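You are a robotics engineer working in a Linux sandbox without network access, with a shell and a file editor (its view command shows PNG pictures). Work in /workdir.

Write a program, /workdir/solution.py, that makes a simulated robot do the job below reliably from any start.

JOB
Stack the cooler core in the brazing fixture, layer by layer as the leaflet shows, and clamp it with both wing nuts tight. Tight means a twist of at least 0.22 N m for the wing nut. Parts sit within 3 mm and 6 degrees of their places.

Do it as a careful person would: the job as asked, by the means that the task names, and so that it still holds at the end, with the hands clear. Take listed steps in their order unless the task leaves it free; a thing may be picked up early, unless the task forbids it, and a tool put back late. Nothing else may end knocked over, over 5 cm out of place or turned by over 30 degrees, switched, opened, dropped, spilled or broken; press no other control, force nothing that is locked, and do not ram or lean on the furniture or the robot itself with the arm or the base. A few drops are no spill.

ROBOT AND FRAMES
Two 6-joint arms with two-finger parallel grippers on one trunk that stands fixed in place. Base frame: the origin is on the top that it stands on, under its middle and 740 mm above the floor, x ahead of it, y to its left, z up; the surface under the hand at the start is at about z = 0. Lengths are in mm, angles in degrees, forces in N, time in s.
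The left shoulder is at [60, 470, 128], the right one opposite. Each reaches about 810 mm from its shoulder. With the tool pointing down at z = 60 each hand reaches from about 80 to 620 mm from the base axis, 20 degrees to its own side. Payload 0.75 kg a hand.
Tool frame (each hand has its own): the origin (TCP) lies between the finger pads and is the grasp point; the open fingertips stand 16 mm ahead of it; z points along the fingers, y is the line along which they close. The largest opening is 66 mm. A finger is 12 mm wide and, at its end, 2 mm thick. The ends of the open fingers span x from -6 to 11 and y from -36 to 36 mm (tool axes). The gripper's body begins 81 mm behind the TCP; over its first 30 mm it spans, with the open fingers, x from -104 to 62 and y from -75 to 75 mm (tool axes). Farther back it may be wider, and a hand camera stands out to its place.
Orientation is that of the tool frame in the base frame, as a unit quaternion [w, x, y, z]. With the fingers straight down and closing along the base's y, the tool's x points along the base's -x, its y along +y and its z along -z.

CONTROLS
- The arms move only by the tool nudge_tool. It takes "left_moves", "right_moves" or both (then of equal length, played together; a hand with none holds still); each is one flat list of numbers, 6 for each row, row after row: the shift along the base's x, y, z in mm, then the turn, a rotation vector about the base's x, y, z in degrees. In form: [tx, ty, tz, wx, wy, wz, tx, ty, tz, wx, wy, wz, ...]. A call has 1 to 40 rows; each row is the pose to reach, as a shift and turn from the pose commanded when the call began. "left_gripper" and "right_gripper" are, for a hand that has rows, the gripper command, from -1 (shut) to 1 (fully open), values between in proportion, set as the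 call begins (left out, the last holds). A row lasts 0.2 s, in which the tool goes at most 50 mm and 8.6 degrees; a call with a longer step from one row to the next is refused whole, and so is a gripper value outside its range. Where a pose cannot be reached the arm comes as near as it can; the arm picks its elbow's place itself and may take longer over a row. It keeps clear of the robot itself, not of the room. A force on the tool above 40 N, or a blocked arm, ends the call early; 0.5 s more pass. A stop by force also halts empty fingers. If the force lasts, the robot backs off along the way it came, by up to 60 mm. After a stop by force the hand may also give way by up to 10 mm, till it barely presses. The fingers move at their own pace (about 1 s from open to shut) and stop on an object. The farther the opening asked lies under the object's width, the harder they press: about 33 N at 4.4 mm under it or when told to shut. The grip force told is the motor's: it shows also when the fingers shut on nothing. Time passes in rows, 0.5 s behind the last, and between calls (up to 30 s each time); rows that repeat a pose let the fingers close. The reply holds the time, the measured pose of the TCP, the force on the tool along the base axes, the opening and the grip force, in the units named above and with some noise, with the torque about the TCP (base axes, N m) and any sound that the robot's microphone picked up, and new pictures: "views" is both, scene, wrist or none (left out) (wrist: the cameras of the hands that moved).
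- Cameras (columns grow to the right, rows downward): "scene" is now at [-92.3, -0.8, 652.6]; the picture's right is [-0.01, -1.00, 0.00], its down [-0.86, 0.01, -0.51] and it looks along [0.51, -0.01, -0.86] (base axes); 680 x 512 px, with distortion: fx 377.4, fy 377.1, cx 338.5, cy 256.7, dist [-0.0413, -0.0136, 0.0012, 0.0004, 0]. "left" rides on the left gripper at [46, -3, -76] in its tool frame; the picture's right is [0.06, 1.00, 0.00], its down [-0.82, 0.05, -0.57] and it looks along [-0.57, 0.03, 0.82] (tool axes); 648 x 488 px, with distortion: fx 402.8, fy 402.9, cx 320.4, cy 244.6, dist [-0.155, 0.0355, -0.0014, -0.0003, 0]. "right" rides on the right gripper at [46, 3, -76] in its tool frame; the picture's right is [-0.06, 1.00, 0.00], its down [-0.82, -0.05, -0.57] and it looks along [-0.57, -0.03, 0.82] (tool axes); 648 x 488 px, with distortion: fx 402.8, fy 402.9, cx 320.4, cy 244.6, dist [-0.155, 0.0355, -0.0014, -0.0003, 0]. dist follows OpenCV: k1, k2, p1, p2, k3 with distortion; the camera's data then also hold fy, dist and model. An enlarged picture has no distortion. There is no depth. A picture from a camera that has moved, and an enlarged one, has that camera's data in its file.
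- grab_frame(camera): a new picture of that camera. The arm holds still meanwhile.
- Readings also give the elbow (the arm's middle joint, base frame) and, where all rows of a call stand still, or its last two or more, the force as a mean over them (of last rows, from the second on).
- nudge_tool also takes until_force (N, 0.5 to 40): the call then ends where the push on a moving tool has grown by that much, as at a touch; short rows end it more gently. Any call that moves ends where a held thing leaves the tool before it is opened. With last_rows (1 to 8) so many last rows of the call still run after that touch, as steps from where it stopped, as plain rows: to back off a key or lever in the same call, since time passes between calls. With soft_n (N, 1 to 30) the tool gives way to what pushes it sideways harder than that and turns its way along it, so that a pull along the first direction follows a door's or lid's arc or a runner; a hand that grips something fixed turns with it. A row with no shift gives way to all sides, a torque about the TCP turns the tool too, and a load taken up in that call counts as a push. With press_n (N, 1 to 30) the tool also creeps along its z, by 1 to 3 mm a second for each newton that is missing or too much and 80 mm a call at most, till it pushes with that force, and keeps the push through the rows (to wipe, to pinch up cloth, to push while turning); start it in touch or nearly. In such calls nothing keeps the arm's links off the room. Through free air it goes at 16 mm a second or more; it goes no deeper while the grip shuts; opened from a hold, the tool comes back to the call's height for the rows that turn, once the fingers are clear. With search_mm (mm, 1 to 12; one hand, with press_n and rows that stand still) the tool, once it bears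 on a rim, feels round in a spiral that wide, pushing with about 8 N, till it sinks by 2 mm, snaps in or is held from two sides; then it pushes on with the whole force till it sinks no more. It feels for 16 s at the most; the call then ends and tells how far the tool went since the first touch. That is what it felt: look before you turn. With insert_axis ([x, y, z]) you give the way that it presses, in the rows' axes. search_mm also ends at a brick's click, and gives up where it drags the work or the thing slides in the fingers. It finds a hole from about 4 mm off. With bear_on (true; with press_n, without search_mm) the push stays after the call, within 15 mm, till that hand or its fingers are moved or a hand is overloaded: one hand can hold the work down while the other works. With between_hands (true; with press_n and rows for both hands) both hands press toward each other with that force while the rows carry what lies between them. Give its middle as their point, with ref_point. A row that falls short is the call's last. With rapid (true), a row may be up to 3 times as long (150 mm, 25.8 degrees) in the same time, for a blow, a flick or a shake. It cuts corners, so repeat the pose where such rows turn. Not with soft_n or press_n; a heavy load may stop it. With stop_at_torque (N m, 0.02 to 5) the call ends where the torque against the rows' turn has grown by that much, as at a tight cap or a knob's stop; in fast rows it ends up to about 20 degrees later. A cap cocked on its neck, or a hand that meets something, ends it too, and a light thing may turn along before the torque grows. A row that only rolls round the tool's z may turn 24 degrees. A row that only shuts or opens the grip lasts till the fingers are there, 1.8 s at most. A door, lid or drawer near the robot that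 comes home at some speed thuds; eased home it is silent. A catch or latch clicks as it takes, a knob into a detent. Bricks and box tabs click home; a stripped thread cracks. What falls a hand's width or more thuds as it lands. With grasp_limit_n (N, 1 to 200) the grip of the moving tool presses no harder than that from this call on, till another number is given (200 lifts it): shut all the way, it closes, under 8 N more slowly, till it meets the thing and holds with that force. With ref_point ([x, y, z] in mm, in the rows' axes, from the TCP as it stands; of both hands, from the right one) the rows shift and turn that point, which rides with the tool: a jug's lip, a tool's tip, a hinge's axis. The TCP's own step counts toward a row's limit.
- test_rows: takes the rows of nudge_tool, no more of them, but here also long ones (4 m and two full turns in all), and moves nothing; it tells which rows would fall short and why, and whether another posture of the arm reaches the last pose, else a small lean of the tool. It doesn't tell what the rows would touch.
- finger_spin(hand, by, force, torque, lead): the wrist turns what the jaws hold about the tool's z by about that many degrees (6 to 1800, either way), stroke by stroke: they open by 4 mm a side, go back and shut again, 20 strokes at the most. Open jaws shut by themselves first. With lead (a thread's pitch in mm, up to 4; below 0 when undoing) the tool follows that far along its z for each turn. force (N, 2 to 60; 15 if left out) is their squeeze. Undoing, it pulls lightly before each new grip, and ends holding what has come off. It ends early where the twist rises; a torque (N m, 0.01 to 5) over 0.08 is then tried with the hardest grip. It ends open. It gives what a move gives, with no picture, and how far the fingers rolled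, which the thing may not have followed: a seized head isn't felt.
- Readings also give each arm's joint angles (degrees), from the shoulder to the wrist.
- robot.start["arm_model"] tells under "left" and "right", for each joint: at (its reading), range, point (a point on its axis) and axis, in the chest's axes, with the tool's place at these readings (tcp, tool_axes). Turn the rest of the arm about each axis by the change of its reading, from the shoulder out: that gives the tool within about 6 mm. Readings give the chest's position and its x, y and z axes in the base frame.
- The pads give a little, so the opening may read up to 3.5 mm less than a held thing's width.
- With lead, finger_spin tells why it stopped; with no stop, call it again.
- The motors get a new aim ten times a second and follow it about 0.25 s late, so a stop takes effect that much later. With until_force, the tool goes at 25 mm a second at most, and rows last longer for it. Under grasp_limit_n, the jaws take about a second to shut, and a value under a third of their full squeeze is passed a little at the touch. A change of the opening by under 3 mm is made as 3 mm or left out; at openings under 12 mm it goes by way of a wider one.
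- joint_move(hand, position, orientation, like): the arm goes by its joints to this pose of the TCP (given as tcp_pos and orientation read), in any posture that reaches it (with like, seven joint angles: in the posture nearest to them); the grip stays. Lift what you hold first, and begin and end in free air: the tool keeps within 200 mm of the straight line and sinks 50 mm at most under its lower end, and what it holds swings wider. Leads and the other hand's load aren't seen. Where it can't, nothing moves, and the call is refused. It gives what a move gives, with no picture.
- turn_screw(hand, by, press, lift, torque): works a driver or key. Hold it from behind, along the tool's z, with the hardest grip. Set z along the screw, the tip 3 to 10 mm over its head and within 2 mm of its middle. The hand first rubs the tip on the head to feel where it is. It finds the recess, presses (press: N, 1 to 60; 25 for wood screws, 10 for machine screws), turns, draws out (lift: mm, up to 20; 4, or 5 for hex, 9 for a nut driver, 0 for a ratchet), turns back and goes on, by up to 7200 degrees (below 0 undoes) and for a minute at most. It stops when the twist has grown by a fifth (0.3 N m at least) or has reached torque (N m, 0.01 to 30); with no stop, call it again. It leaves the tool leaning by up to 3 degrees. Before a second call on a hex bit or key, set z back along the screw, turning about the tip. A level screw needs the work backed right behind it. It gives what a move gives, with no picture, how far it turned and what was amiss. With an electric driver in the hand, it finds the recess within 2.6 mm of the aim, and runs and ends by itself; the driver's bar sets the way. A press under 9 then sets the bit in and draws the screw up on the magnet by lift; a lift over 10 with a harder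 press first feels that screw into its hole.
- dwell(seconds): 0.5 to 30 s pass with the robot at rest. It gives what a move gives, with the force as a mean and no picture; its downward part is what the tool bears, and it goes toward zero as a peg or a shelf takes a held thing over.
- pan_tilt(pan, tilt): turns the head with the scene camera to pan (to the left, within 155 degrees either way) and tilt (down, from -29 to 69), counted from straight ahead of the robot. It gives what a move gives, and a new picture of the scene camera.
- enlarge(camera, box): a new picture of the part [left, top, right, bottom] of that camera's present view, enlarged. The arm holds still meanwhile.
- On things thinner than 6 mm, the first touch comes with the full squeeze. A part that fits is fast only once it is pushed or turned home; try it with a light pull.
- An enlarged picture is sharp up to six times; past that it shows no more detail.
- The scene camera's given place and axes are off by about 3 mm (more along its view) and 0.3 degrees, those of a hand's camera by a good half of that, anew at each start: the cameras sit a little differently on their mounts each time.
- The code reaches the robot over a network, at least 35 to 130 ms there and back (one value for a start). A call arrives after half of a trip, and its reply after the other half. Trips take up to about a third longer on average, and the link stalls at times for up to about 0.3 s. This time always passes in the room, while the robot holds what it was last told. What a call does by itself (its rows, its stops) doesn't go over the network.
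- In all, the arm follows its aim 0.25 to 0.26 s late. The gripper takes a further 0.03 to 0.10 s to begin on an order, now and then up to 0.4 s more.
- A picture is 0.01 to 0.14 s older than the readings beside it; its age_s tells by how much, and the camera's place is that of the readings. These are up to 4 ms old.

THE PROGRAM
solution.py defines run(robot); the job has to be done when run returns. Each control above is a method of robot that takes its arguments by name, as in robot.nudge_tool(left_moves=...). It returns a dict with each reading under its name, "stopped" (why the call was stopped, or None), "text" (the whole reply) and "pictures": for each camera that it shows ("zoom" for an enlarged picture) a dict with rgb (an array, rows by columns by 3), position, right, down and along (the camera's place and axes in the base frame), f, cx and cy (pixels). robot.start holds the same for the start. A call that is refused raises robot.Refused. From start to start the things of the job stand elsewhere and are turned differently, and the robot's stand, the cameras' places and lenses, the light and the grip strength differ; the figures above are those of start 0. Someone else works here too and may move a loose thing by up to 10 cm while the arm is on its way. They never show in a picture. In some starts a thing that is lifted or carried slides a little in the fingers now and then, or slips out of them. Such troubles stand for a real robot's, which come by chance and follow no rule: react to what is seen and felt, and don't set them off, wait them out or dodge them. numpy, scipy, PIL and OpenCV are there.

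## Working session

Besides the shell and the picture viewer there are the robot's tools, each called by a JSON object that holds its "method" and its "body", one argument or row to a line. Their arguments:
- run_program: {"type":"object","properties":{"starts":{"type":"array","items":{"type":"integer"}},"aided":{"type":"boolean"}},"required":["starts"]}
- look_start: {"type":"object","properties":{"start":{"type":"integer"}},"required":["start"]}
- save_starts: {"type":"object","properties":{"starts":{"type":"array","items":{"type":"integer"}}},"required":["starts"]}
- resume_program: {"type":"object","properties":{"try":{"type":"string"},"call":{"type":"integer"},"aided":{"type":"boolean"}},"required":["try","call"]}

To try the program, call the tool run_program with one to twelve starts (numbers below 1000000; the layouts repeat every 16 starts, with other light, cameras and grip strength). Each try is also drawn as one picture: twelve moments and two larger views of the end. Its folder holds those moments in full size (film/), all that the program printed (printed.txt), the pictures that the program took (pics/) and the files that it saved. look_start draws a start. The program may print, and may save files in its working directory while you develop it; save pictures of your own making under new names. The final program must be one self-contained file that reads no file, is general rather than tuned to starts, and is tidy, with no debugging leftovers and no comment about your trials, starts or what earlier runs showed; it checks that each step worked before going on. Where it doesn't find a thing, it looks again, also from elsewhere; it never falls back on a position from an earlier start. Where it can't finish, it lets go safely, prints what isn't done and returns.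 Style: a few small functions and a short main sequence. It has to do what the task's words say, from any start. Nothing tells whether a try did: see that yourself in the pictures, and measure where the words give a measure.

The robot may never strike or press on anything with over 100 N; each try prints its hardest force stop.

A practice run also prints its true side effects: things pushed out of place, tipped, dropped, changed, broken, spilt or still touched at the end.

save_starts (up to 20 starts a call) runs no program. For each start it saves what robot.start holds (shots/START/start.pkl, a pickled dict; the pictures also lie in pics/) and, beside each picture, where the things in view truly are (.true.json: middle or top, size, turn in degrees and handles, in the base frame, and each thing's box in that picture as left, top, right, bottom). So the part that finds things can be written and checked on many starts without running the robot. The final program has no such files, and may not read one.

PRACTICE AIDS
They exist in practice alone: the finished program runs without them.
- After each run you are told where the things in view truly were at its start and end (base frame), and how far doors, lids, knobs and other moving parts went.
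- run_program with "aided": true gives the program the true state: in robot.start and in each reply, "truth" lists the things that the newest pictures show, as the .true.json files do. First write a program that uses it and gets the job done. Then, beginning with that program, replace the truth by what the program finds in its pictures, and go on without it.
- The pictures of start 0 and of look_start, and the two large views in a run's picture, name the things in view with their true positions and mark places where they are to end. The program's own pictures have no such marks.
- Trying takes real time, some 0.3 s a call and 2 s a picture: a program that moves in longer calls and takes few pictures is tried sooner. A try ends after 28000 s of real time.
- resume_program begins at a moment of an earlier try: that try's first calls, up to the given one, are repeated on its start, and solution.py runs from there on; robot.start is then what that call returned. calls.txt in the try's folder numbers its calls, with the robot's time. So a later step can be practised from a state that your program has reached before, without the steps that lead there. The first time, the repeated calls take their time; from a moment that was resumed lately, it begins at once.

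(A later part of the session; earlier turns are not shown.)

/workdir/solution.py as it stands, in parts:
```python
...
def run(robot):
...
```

```bash
cd /workdir; ls runs runs/003*; head -c 9000 runs/003*/printed.txt
```

```text
runs:
002_start0
003_start0

runs/003_start0:
calls.txt
film
film.png
log.pkl
pics
printed.txt
solution.py
time: 2.1
left_tcp_pos: [251.9, 520.2, 256.7]
left_orientation: [-0.01, 0.0, 1.0, -0.002]
left_wrist_force: [5.6, 0.2, 3.6]
left_torque: [-0.03, 0.15, 0.02]
left_finger_gap: 66.0
left_grasp_force: 0.1
left_joint angles: [-14.6, -29.3, 0.0, 112.1, -0.1, 98.4, -14.6]
left_elbow: [-32.0, 446.0, 418.9]
right_tcp_pos: [282.2, -66.6, 245.9]
right_orientation: [-0.004, 0.0, 1.0, -0.007]
right_wrist_force: [-3.3, -6.9, -4.6]
right_torque: [0.14, -0.08, -0.01]
right_finger_gap: 66.0
right_grasp_force: 0.1
right_joint angles: [61.2, 22.7, 0.0, 55.1, 0.0, 103.1, 61.1]
right_elbow: [142.1, -321.0, 381.9]
chest position: [-0.0, 0.0, 127.9]
chest axes: [[1.0, 0.0, 0.0], [0.0, 1.0, 0.0], [0.0, 0.0, 1.0]]
head pan, tilt: [-0.7, 59.1]
left 260 70 150 -90 [259.7, 73.8, 145.1] [63.3, 18.3, 0.0, 81.1, -0.1, 81.4, -26.5] [-3.0, 6.8, -2.4] None
left 260 130 130 -90 [259.0, 130.7, 116.5] [59.6, 11.2, 0.0, 97.2, 0.0, 74.0, -30.5] [4.2, -6.8, 0.3] None
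left 230 70 130 0 [229.3, 72.4, 124.7] [67.0, 16.8, 0.0, 87.3, -0.2, 76.6, 66.8] [-3.0, 8.2, -1.1] None
left 300 100 130 -45 [297.1, 101.3, 125.5] [57.3, 18.0, 0.0, 85.5, -0.2, 77.3, 12.5] [-5.3, 6.8, -3.0] None
left 300 100 130 -135 [299.6, 102.0, 125.1] [57.0, 18.2, 0.0, 85.3, -0.2, 77.4, -77.9] [-2.3, 3.0, -0.3] None
left 260 70 130 -180 [259.6, 73.9, 123.4] [63.3, 19.1, 0.0, 84.2, -0.2, 77.5, -116.4] [-3.8, 6.9, -1.8] None
left 260 70 130 -90 [259.6, 72.4, 124.2] [63.4, 19.4, 0.0, 83.5, -0.1, 78.1, -27.0] [-1.8, 3.5, 0.6] None
left 260 70 130 0 [259.7, 72.0, 124.0] [63.4, 19.5, 0.0, 83.5, -0.1, 78.0, 63.2] [-1.3, 1.7, -0.1] None
left 260 70 130 60 [259.6, 72.3, 123.9] [63.4, 19.5, 0.0, 83.5, -0.2, 78.1, 123.2] [-1.2, 3.3, -0.3] None
left 400 200 130 0 [396.3, 202.5, 116.5] [38.5, 17.7, 0.0, 87.8, -0.1, 76.7, 38.6] [-3.5, 1.5, -2.5] None
left 400 200 130 -90 [398.2, 202.1, 118.4] [38.5, 17.6, 0.0, 87.4, -0.2, 76.7, -51.2] [-3.5, 3.7, -2.7] None
left 450 300 130 -90 [448.2, 300.1, 113.0] [23.8, 16.9, 0.0, 89.5, -0.3, 76.0, -66.3] [4.4, -2.1, -1.1] None
left 450 300 130 -140 [448.2, 300.6, 113.6] [23.6, 16.9, 0.0, 89.5, -0.2, 76.0, -116.3] [4.2, -0.7, -1.8] None
left 330 330 130 -90 [329.9, 330.5, 121.4] [27.3, -5.4, 0.0, 117.1, 0.0, 70.0, -63.0] [6.0, -3.3, 1.0] None
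left 330 330 130 0 [329.2, 330.6, 120.9] [27.4, -5.5, 0.0, 117.3, 0.0, 69.9, 27.1] [5.8, -2.9, -0.4] None
left 180 260 130 0 [181.3, 260.6, 123.5] [59.8, -17.7, 0.0, 129.0, 0.1, 69.7, 59.8] [3.8, -5.1, -1.2] None
left 180 260 130 -60 [179.3, 261.2, 124.1] [60.2, -17.8, 0.0, 129.0, 0.1, 70.1, 0.3] [-0.8, 0.2, -2.7] None
left 260 70 150 -90 [259.7, 73.0, 143.3] [63.4, 18.3, 0.0, 81.6, -0.2, 80.7, -26.4] [-3.6, 6.9, -2.2] None
left 350 100 200 -20 [348.0, 100.0, 194.5] [52.1, 23.0, 0.0, 64.5, 0.0, 93.4, 31.7] [-5.2, 7.9, -3.9] None
left 250 200 200 -60 [253.0, 198.1, 189.5] [54.7, -3.2, 0.0, 101.2, -0.1, 83.9, -5.1] [4.4, -5.7, 1.3] None
right 260 -165 120 90 [255.7, -168.1, 114.4] [57.1, 4.5, 0.0, 106.6, -0.2, 69.8, -32.6] [-3.7, -4.6, -0.7] None
right 330 -165 120 90 [325.5, -166.8, 112.6] [48.8, 12.1, 0.0, 96.6, -0.1, 71.9, -41.1] [-5.0, -4.7, -1.4] None
right 420 -165 120 90 [414.8, -166.3, 112.7] [40.6, 24.1, 0.0, 78.4, -0.1, 78.2, -49.3] [-7.0, -6.1, -1.5] None
right 330 -165 120 0 [329.0, -166.6, 105.6] [48.4, 14.0, 0.0, 95.4, 0.1, 72.8, 48.2] [6.2, 7.4, 0.2] None
right 330 -165 120 45 [328.9, -166.6, 105.9] [48.5, 13.9, 0.0, 95.4, -0.2, 72.8, 3.9] [2.1, 2.5, -1.9] None
right 330 -165 120 135 [328.6, -166.5, 106.4] [48.5, 13.8, 0.0, 95.4, 0.0, 72.9, -86.3] [0.7, 1.1, -2.5] None
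right 250 0 130 90 [248.4, -3.9, 123.1] [68.1, 31.5, 0.0, 64.1, -0.1, 85.3, -22.1] [-1.4, -3.3, 1.1] None
right 250 40 130 90 [251.2, 36.6, 121.5] [69.4, 42.1, 0.0, 45.9, -0.1, 93.1, -20.7] [-4.2, -12.2, -2.5] None
right 220 40 130 0 [221.9, 38.9, 103.7] [72.4, 41.8, 0.0, 49.8, 0.0, 91.4, 72.1] [3.5, 12.8, 0.5] None
right 250 20 130 140 [249.8, 18.7, 104.7] [68.8, 38.8, 0.0, 55.1, -0.2, 88.9, -71.0] [4.8, 13.3, 1.6] None
right 330 -250 130 60 [328.5, -249.7, 120.3] [39.4, 2.6, 0.0, 107.9, 0.0, 71.4, -21.0] [4.6, 4.9, 1.0] None
right 200 -200 130 20 [201.4, -201.6, 121.7] [62.2, -5.6, 0.0, 117.3, 0.1, 69.8, 41.9] [3.9, 5.5, 0.8] None
right 330 -165 200 90 [327.8, -166.5, 194.5] [48.6, 9.3, 0.0, 84.5, -0.1, 86.7, -41.4] [-4.7, -5.4, -2.4] None
right 260 -165 120 90 [259.0, -166.1, 106.2] [56.8, 6.3, 0.0, 106.0, -0.1, 69.6, -33.2] [4.5, 6.2, 0.2] None
taken dict_keys(['stopped', 'text', 'taken', 'truth', 'pictures'])
[261.  70. 150.] [260.4, 72.3, 145.4] [-0.007, 0.706, 0.708, 0.002] [63.2, 18.6, 0.0, 80.6, 0.0, 81.7, -26.6] [-3.9, 7.3, -2.7]
[262.  70. 150.] [260.6, 71.4, 144.8] [-0.008, 0.707, 0.708, 0.002] [63.2, 18.8, 0.0, 80.4, 0.0, 81.7, -26.7] [-3.4, 7.8, -2.5]
[263.  70. 150.] [260.7, 71.4, 145.1] [-0.008, 0.707, 0.707, 0.002] [63.2, 18.9, 0.0, 80.3, 0.0, 81.8, -26.8] [-4.1, 6.8, -2.0]
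[264.  70. 150.] [261.5, 71.3, 144.7] [-0.008, 0.707, 0.707, 0.002] [63.2, 19.0, 0.0, 80.2, 0.0, 81.8, -26.9] [-3.8, 7.2, -1.7]
[265.  70. 150.] [263.3, 71.7, 144.1] [-0.008, 0.707, 0.707, 0.002] [63.0, 19.1, 0.0, 80.1, 0.0, 81.8, -27.1] [-4.3, 7.3, -1.5]
[266.  70. 150.] [263.9, 71.4, 144.6] [-0.008, 0.707, 0.707, 0.002] [62.9, 19.2, 0.0, 79.9, 0.0, 81.8, -27.2] [-4.4, 7.9, -1.7]
[267.  70. 150.] [264.6, 71.0, 145.0] [-0.008, 0.707, 0.707, 0.002] [62.8, 19.3, 0.0, 79.7, 0.0, 82.0, -27.3] [-3.2, 7.9, -1.9]
[268.  70. 150.] [265.8, 71.3, 144.9] [-0.008, 0.707, 0.707, 0.002] [62.7, 19.3, 0.0, 79.6, 0.0, 82.0, -27.4] [-3.9, 5.0, -0.1]
[267.  70. 150.] [265.9, 71.3, 144.9] [-0.008, 0.707, 0.707, 0.002] [62.7, 19.3, 0.0, 79.6, 0.0, 82.0, -27.4] [-3.5, 4.3, -0.3]
[266.  70. 150.] [266.0, 71.3, 144.9] [-0.008, 0.707, 0.707, 0.002] [62.7, 19.3, 0.0, 79.6, 0.0, 82.0, -27.4] [-1.5, 3.3, -0.9]
[265.  70. 150.] [265.5, 71.0, 144.8] [-0.008, 0.707, 0.707, 0.002] [62.7, 19.4, 0.0, 79.6, 0.0, 82.0, -27.3] [-0.5, 1.9, 0.3]
[264.  70. 150.] [265.4, 71.0, 144.7] [-0.008, 0.707, 0.707, 0.002] [62.7, 19.4, 0.0, 79.6, 0.0, 82.0, -27.3] [0.1, 2.0, 0.2]
[263.  70. 150.] [264.1, 70.7, 144.1] [-0.009, 0.707, 0.707, 0.002] [62.9, 19.4, 0.0, 79.7, 0.0, 82.0, -27.1] [1.6, -2.0, 2.5]
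[262.  70. 150.] [262.9, 71.1, 143.2] [-0.01, 0.707, 0.707, 0.002] [63.0, 19.4, 0.0, 79.9, 0.0, 81.9, -27.0] [1.7, -3.0, 2.9]
[261.  70. 150.] [262.1, 71.1, 142.5] [-0.011, 0.707, 0.707, 0.003] [63.1, 19.4, 0.0, 80.0, 0.0, 81.9, -26.9] [2.3, -4.2, 2.1]
[260.  70. 150.] [260.9, 71.2, 141.7] [-0.012, 0.707, 0.707, 0.004] [63.2, 19.4, 0.0, 80.2, 0.0, 81.9, -26.8] [2.6, -4.6, 2.5]
[259.  70. 150.] [260.0, 70.7, 141.5] [-0.012, 0.707, 0.707, 0.004] [63.4, 19.4, 0.0, 80.2, 0.0, 81.9, -26.6] [1.5, -1.6, 1.5]
[258.  70. 150.] [258.8, 71.2, 140.9] [-0.013, 0.707, 0.707, 0.004] [63.5, 19.4, 0.0, 80.4, 0.0, 81.9, -26.5] [3.0, -5.5, 2.3]
[257.  70. 150.] [257.8, 71.6, 140.0] [-0.014, 0.707, 0.707, 0.004] [63.6, 19.3, 0.0, 80.6, 0.0, 81.8, -26.4] [2.7, -5.3, 1.9]
[256.  70. 150.] [256.5, 71.2, 139.0] [-0.015, 0.706, 0.708, 0.005] [63.7, 19.3, 0.0, 80.8, 0.0, 81.7, -26.2] [3.8, -5.3, 1.8]
[255.  70. 150.] [255.2, 70.9, 138.3] [-0.015, 0.707, 0.707, 0.005] [63.9, 19.3, 0.0, 80.9, 0.0, 81.6, -26.1] [3.5, -6.3, 0.6]
[254.  70. 150.] [255.1, 70.9, 138.3] [-0.015, 0.707, 0.707, 0.005] [63.9, 19.3, 0.0, 80.9, 0.0, 81.6, -26.1] [2.9, -4.9, 2.4]
[253.  70. 150.] [254.0, 71.2, 137.9] [-0.016, 0.707, 0.707, 0.005] [64.0, 19.3, 0.0, 81.1, 0.0, 81.6, -26.0] [2.8, -5.7, 1.7]
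[252.  70. 150.] [252.9, 71.2, 136.2] [-0.017, 0.707, 0.707, 0.006] [64.2, 19.3, 0.0, 81.4, 0.0, 81.4, -25.9] [3.3, -6.3, 1.1]
[253.  70. 150.] [252.9, 71.2, 136.2] [-0.017, 0.707, 0.707, 0.006] [64.2, 19.3, 0.0, 81.4, 0.0, 81.4, -25.8] [-1.0, -0.8, -0.9]
[254.  70. 150.] [252.9, 71.1, 136.4] [-0.017, 0.707, 0.707, 0.006] [64.2, 19.3, 0.0, 81.4, 0.0, 81.4, -25.8] [0.4, -0.1, -1.4]
[255.  70. 150.] [253.3, 71.4, 136.7] [-0.017, 0.707, 0.707, 0.006] [64.1, 19.3, 0.0, 81.3, 0.0, 81.4, -25.9] [-2.2, 2.9, -3.7]
[256.  70. 150.] [253.6, 71.4, 136.9] [-0.016, 0.707, 0.707, 0.005] [64.1, 19.3, 0.0, 81.3, 0.0, 81.4, -25.9] [-1.0, 0.8, -1.5]
[257.  70. 150.] [254.9, 71.6, 137.3] [-0.016, 0.707, 0.707, 0.005] [63.9, 19.2, 0.0, 81.3, 0.0, 81.4, -26.1] [-1.4, 2.1, -0.4]
[258.  70. 150.] [255.7, 71.9, 137.4] [-0.016, 0.707, 0.707, 0.005] [63.8, 19.2, 0.0, 81.2, 0.0, 81.4, -26.2] [-2.3, 2.4, -1.3]
[259.  70. 150.] [256.7, 72.2, 137.6] [-0.015, 0.707, 0.707, 0.005] [63.7, 19.2, 0.0, 81.2, 0.0, 81.4, -26.3] [-1.2, 2.8, -2.1]
[260.  70. 150.] [257.7, 71.6, 138.8] [-0.013, 0.707, 0.707, 0.004] [63.6, 19.2, 0.0, 80.9, 0.0, 81.5, -26.4] [-2.8, 5.1, -2.6]
[260.  71. 150.] [258.7, 72.1, 139.3] [-0.013, 0.707, 0.707, 0.004] [63.5, 19.2, 0.0, 80.9, 0.0, 81.5, -26.6] [-0.3, 1.1, -0.4]
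[260.  72. 150.] [259.5, 72.5, 139.1] [-0.013, 0.707, 0.707, 0.004] [63.4, 19.2, 0.0, 80.9, 0.0, 81.5, -26.7] [2.2, -4.6, 0.6]
[260.  73. 150.] [259.5, 72.6, 139.0] [-0.014, 0.707, 0.707, 0.004] [63.3, 19.2, 0.0, 80.9, 0.0, 81.5, -26.7] [1.1, -4.7, 1.4]
[260.  74. 150.] [259.4, 73.5, 138.2] [-0.015, 0.707, 0.707, 0.004] [63.3,
```

```bash
cd /workdir; cat > dev/u.py <<'E'
import numpy as np, cv2, pickle, glob, sys
from scipy.spatial.transform import Rotation as Rot
np.set_printoptions(precision=2,suppress=True,linewidth=200)
def load(run):
    d=glob.glob(f'/workdir/runs/{run}*')[0] if not run.startswith('/') else run
    L=pickle.load(open(d+'/log.pkl','rb'))
    return L
def pic(p):
    p=dict(p); p['rgb']=cv2.imdecode(p['rgb'],cv2.IMREAD_COLOR); return p
def mont(ims,cols,fn='/workdir/v.png',scale=1,rgb=True):
    h=max(i.shape[0] for i in ims); w=max(i.shape[1] for i in ims)
    rows=(len(ims)+cols-1)//cols; M=np.zeros((rows*h,cols*w,3),np.uint8)
    for k,i in enumerate(ims):
        if i.ndim==2: i=np.dstack([i]*3)
        M[k//cols*h:k//cols*h+i.shape[0],k%cols*w:k%cols*w+i.shape[1]]=i
    if scale!=1: M=cv2.resize(M,None,fx=scale,fy=scale,interpolation=cv2.INTER_AREA)
    cv2.imwrite(fn,M[:,:,::-1] if rgb else M)
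E
cd dev; python3 - <<'E'
from u import *
L=load('003')
P=[(n,pic(p)) for n,k,r,c in L for cn,p in r.get('pictures',{}).items()]
print(len(P)); print([n for n,p in P][:16])
g=[p for n,p in P if n=='grab_frame']
print({k:v for k,v in g[0].items() if k!='rgb'})
mont([g[i]['rgb'] for i in (0,1,2,5,11,20)],2)
z=[p for n,p in P if n=='enlarge']
mont([p['rgb'] for p in z[:6]],3,'/workdir/v2.png',0.8)
E
```

```text
46
['start', 'start', 'start', 'pan_tilt', 'enlarge', 'enlarge', 'enlarge', 'enlarge', 'enlarge', 'enlarge', 'enlarge', 'enlarge', 'grab_frame', 'grab_frame', 'grab_frame', 'grab_frame']
{'position': array([257. , 119.1, 221.5]), 'right': array([ 1.  ,  0.06, -0.  ]), 'down': array([ 0.06, -0.82,  0.56]), 'along': array([ 0.03, -0.56, -0.83]), 'f': 402.8, 'cx': 320.4, 'cy': 244.6, 'fy': 402.9, 'dist': array([-0.15,  0.04, -0.  , -0.  ,  0.  ]), 'model': 'radial', 'age_s': 0.026}
```

View /workdir/v.png

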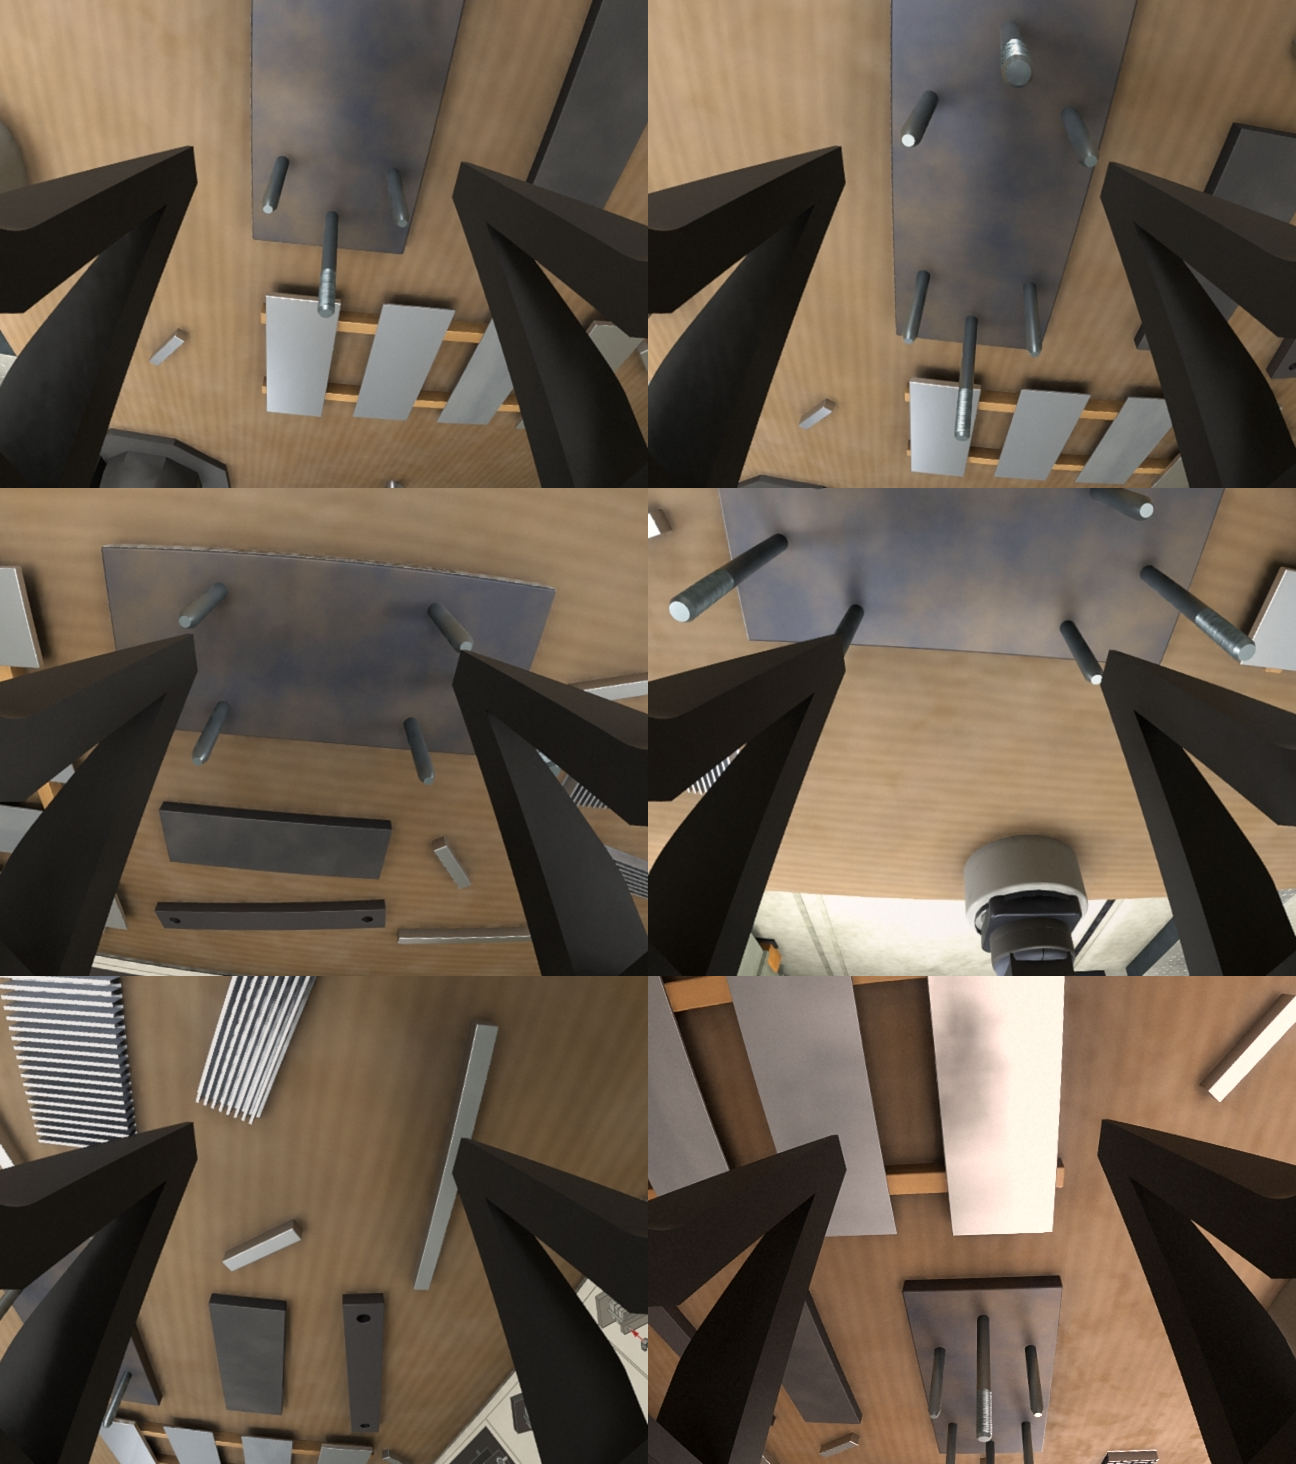

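View /workdir/v2.png

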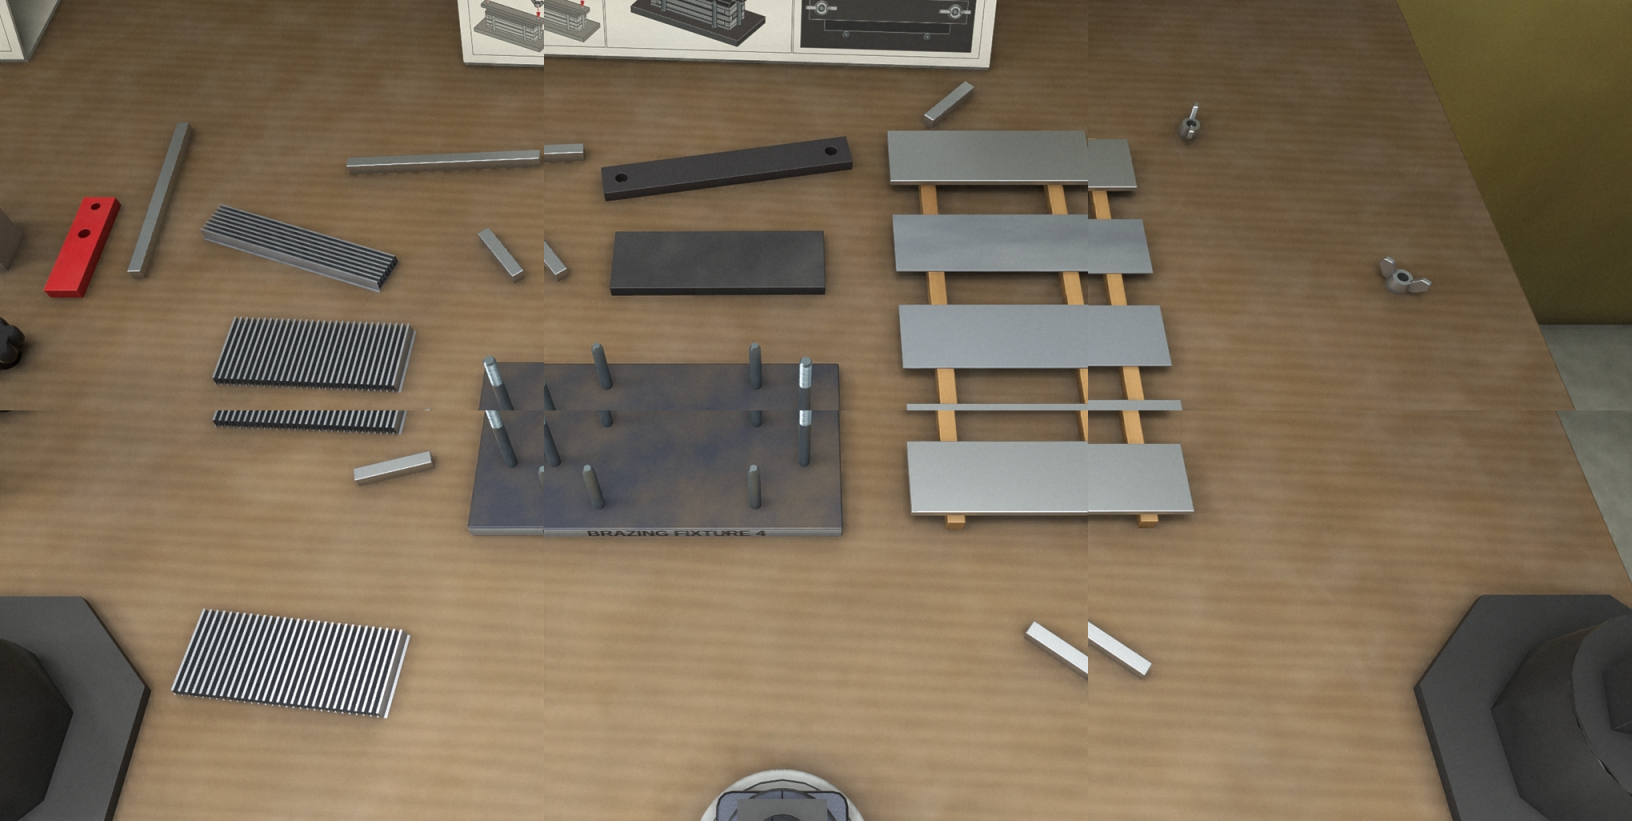

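```bash
cd /workdir/dev; cat > e1.py <<'E'
from u import *
L=load('003')
z=[pic(r['pictures']['zoom']) for n,k,r,c in L if n=='enlarge']
def back(p,uv,zz):
    d=p['along']+p['right']*(uv[0]-p['cx'])/p['f']+p['down']*(uv[1]-p['cy'])/p['f']
    return p['position']+d*(zz-p['position'][2])/d[2]
print(z[6]['f'],z[7]['f'])
mont([cv2.resize(z[i]['rgb'][60:420],None,fx=2,fy=2,interpolation=cv2.INTER_CUBIC) for i in (6,7)],1)
for n,k,r,c in L:
    if n=='pan_tilt': print([t['name'] for t in r['truth']], r['truth'][0])
E
python3 e1.py
```

```text
2261.2 2266.6
['thick side plate', 'short bar', 'short bar', 'wide fin', 'thin parting sheet', 'long bar', 'long bar', 'narrow fin', 'thin parting sheet', 'short bar', 'short bar', 'wide fin', 'thick side plate', 'graphite block', 'pressure bar', 'wing nut'] {'name': 'thick side plate', 'centre': [502.0, -165.0, 15.0], 'size': [160.0, 54.0, 5.0], 'yaw': -90.0, 'tilt': 0, 'foot_top_z': [12.0, 17.0]}
```

View /workdir/v.png

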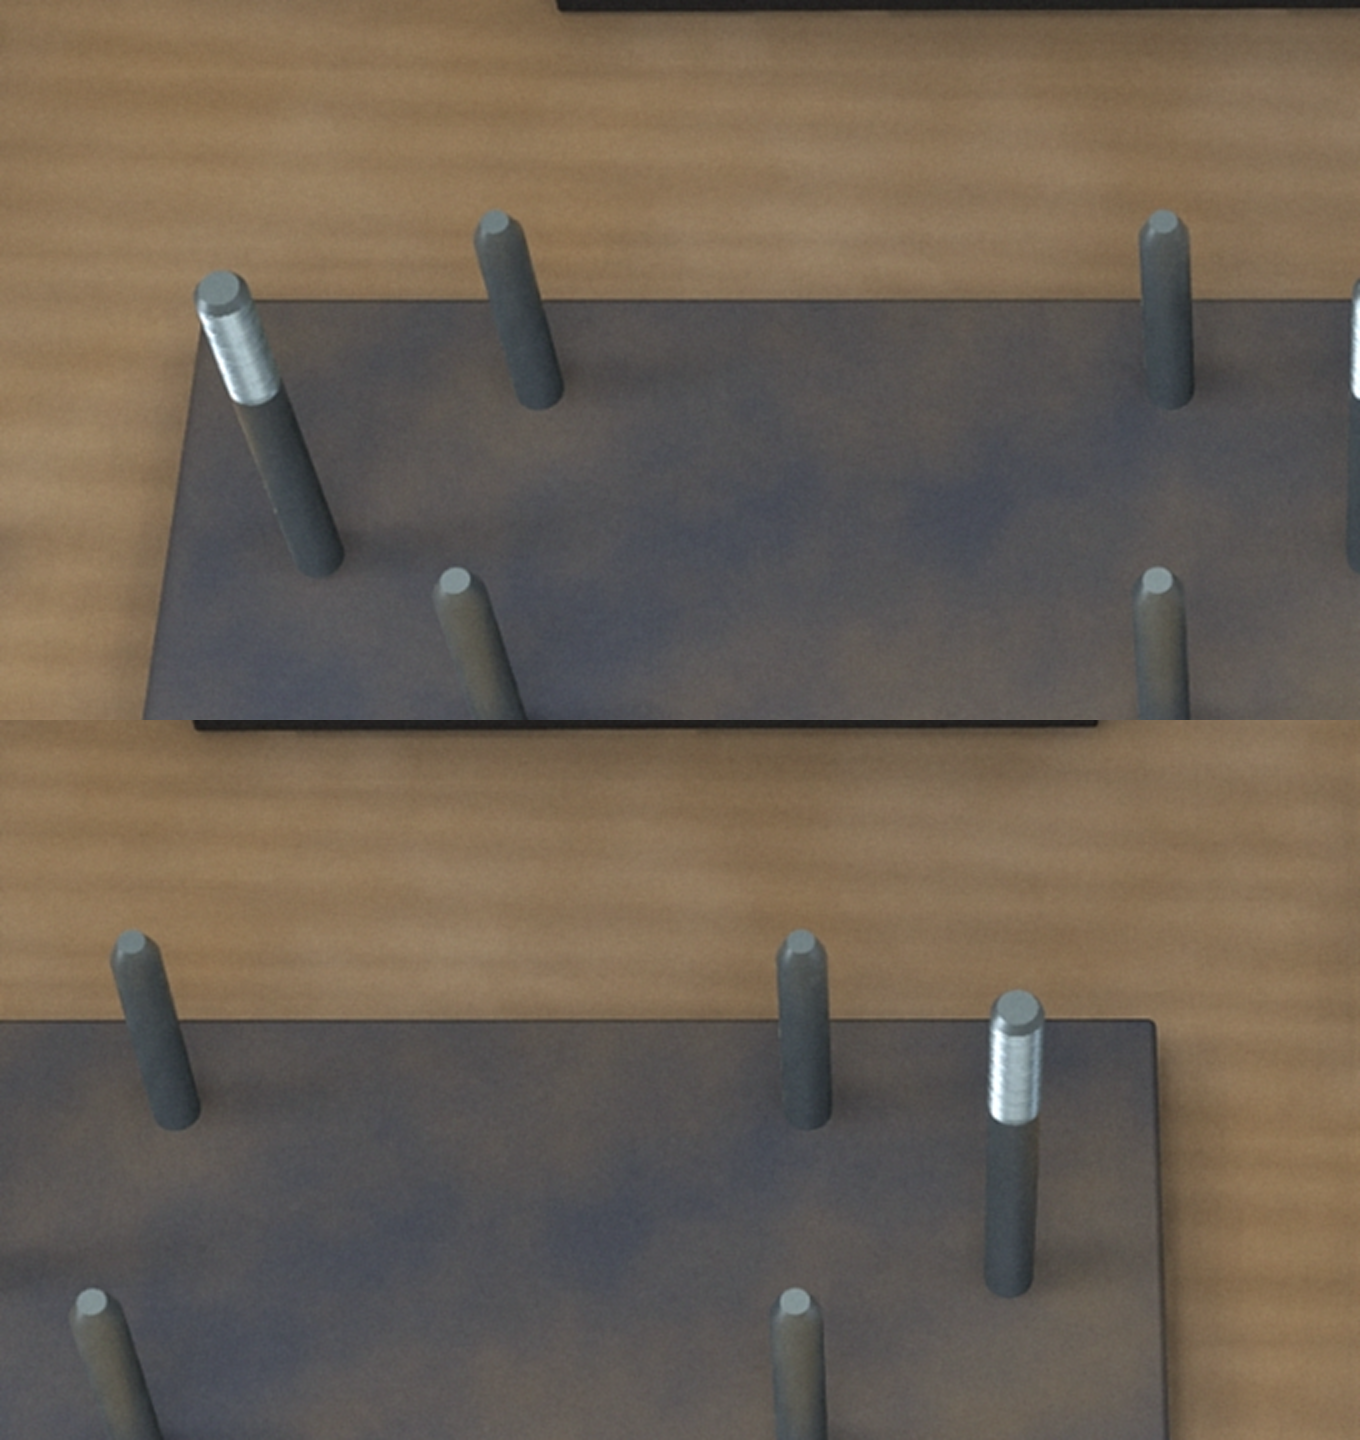

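```bash
cd /workdir/dev; cat > e1.py <<'E'
from u import *
L=load('003')
z=[pic(r['pictures']['zoom']) for n,k,r,c in L if n=='enlarge']
def back(p,uv,zz):
    d=p['along']+p['right']*(uv[0]-p['cx'])/p['f']+p['down']*(uv[1]-p['cy'])/p['f']
    return p['position']+d*(zz-p['position'][2])/d[2]
def c(u,v): return ((u+.5)/2-.5,(v+.5)/2-.5+60)
for i,nm,foot,top in [(6,'studL',(319,556),(221,289)),(6,'pinFL',(539,389),(495,221)),(6,'pinFR',(1171,388),(1162,221)),(7,'studR',(1009,556),(1017,287))]:
    f=back(z[i],c(*foot),12)
    hs=np.arange(30,110,.1); e=[np.linalg.norm(back(z[i],c(*top),h)[:2]-f[:2]) for h in hs]
    print(nm,f,hs[np.argmin(e)],min(e))
for h in (58,60): print(back(z[6],c(455,580),h),back(z[6],c(1157,580),h))
print(back(z[7],c(1155,300),12))
p=z[4]
for uv in [(372,148),(372,156)]: print(back(p,uv,12),back(p,uv,0))
p=z[3]
for uv in [(586,146),(587,156)]: print(back(p,uv,12),back(p,uv,0))
E
python3 e1.py
```

```text
studL [259.99 155.05  12.  ] 93.0000000000009 0.3273679083449993
pinFL [291.34 122.21  12.  ] 62.90000000000047 0.2642882882153568
pinFR [291.41  17.82  12.  ] 62.800000000000466 0.34123350775961525
studR [259.9  -14.66  12.  ] 93.6000000000009 0.17483024915352752
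[230.71 123.15  58.  ] [230.59  18.23  58.  ]
[229.63 122.73  60.  ] [229.51  18.17  60.  ]
[308.46 -39.57  12.  ]
[209.83 -38.93  12.  ] [215.46 -39.66   0.  ]
[205.23 -38.79  12.  ] [210.77 -39.52   0.  ]
[210.25 178.77  12.  ] [215.89 182.12   0.  ]
[204.29 177.43  12.  ] [209.82 180.75   0.  ]
```

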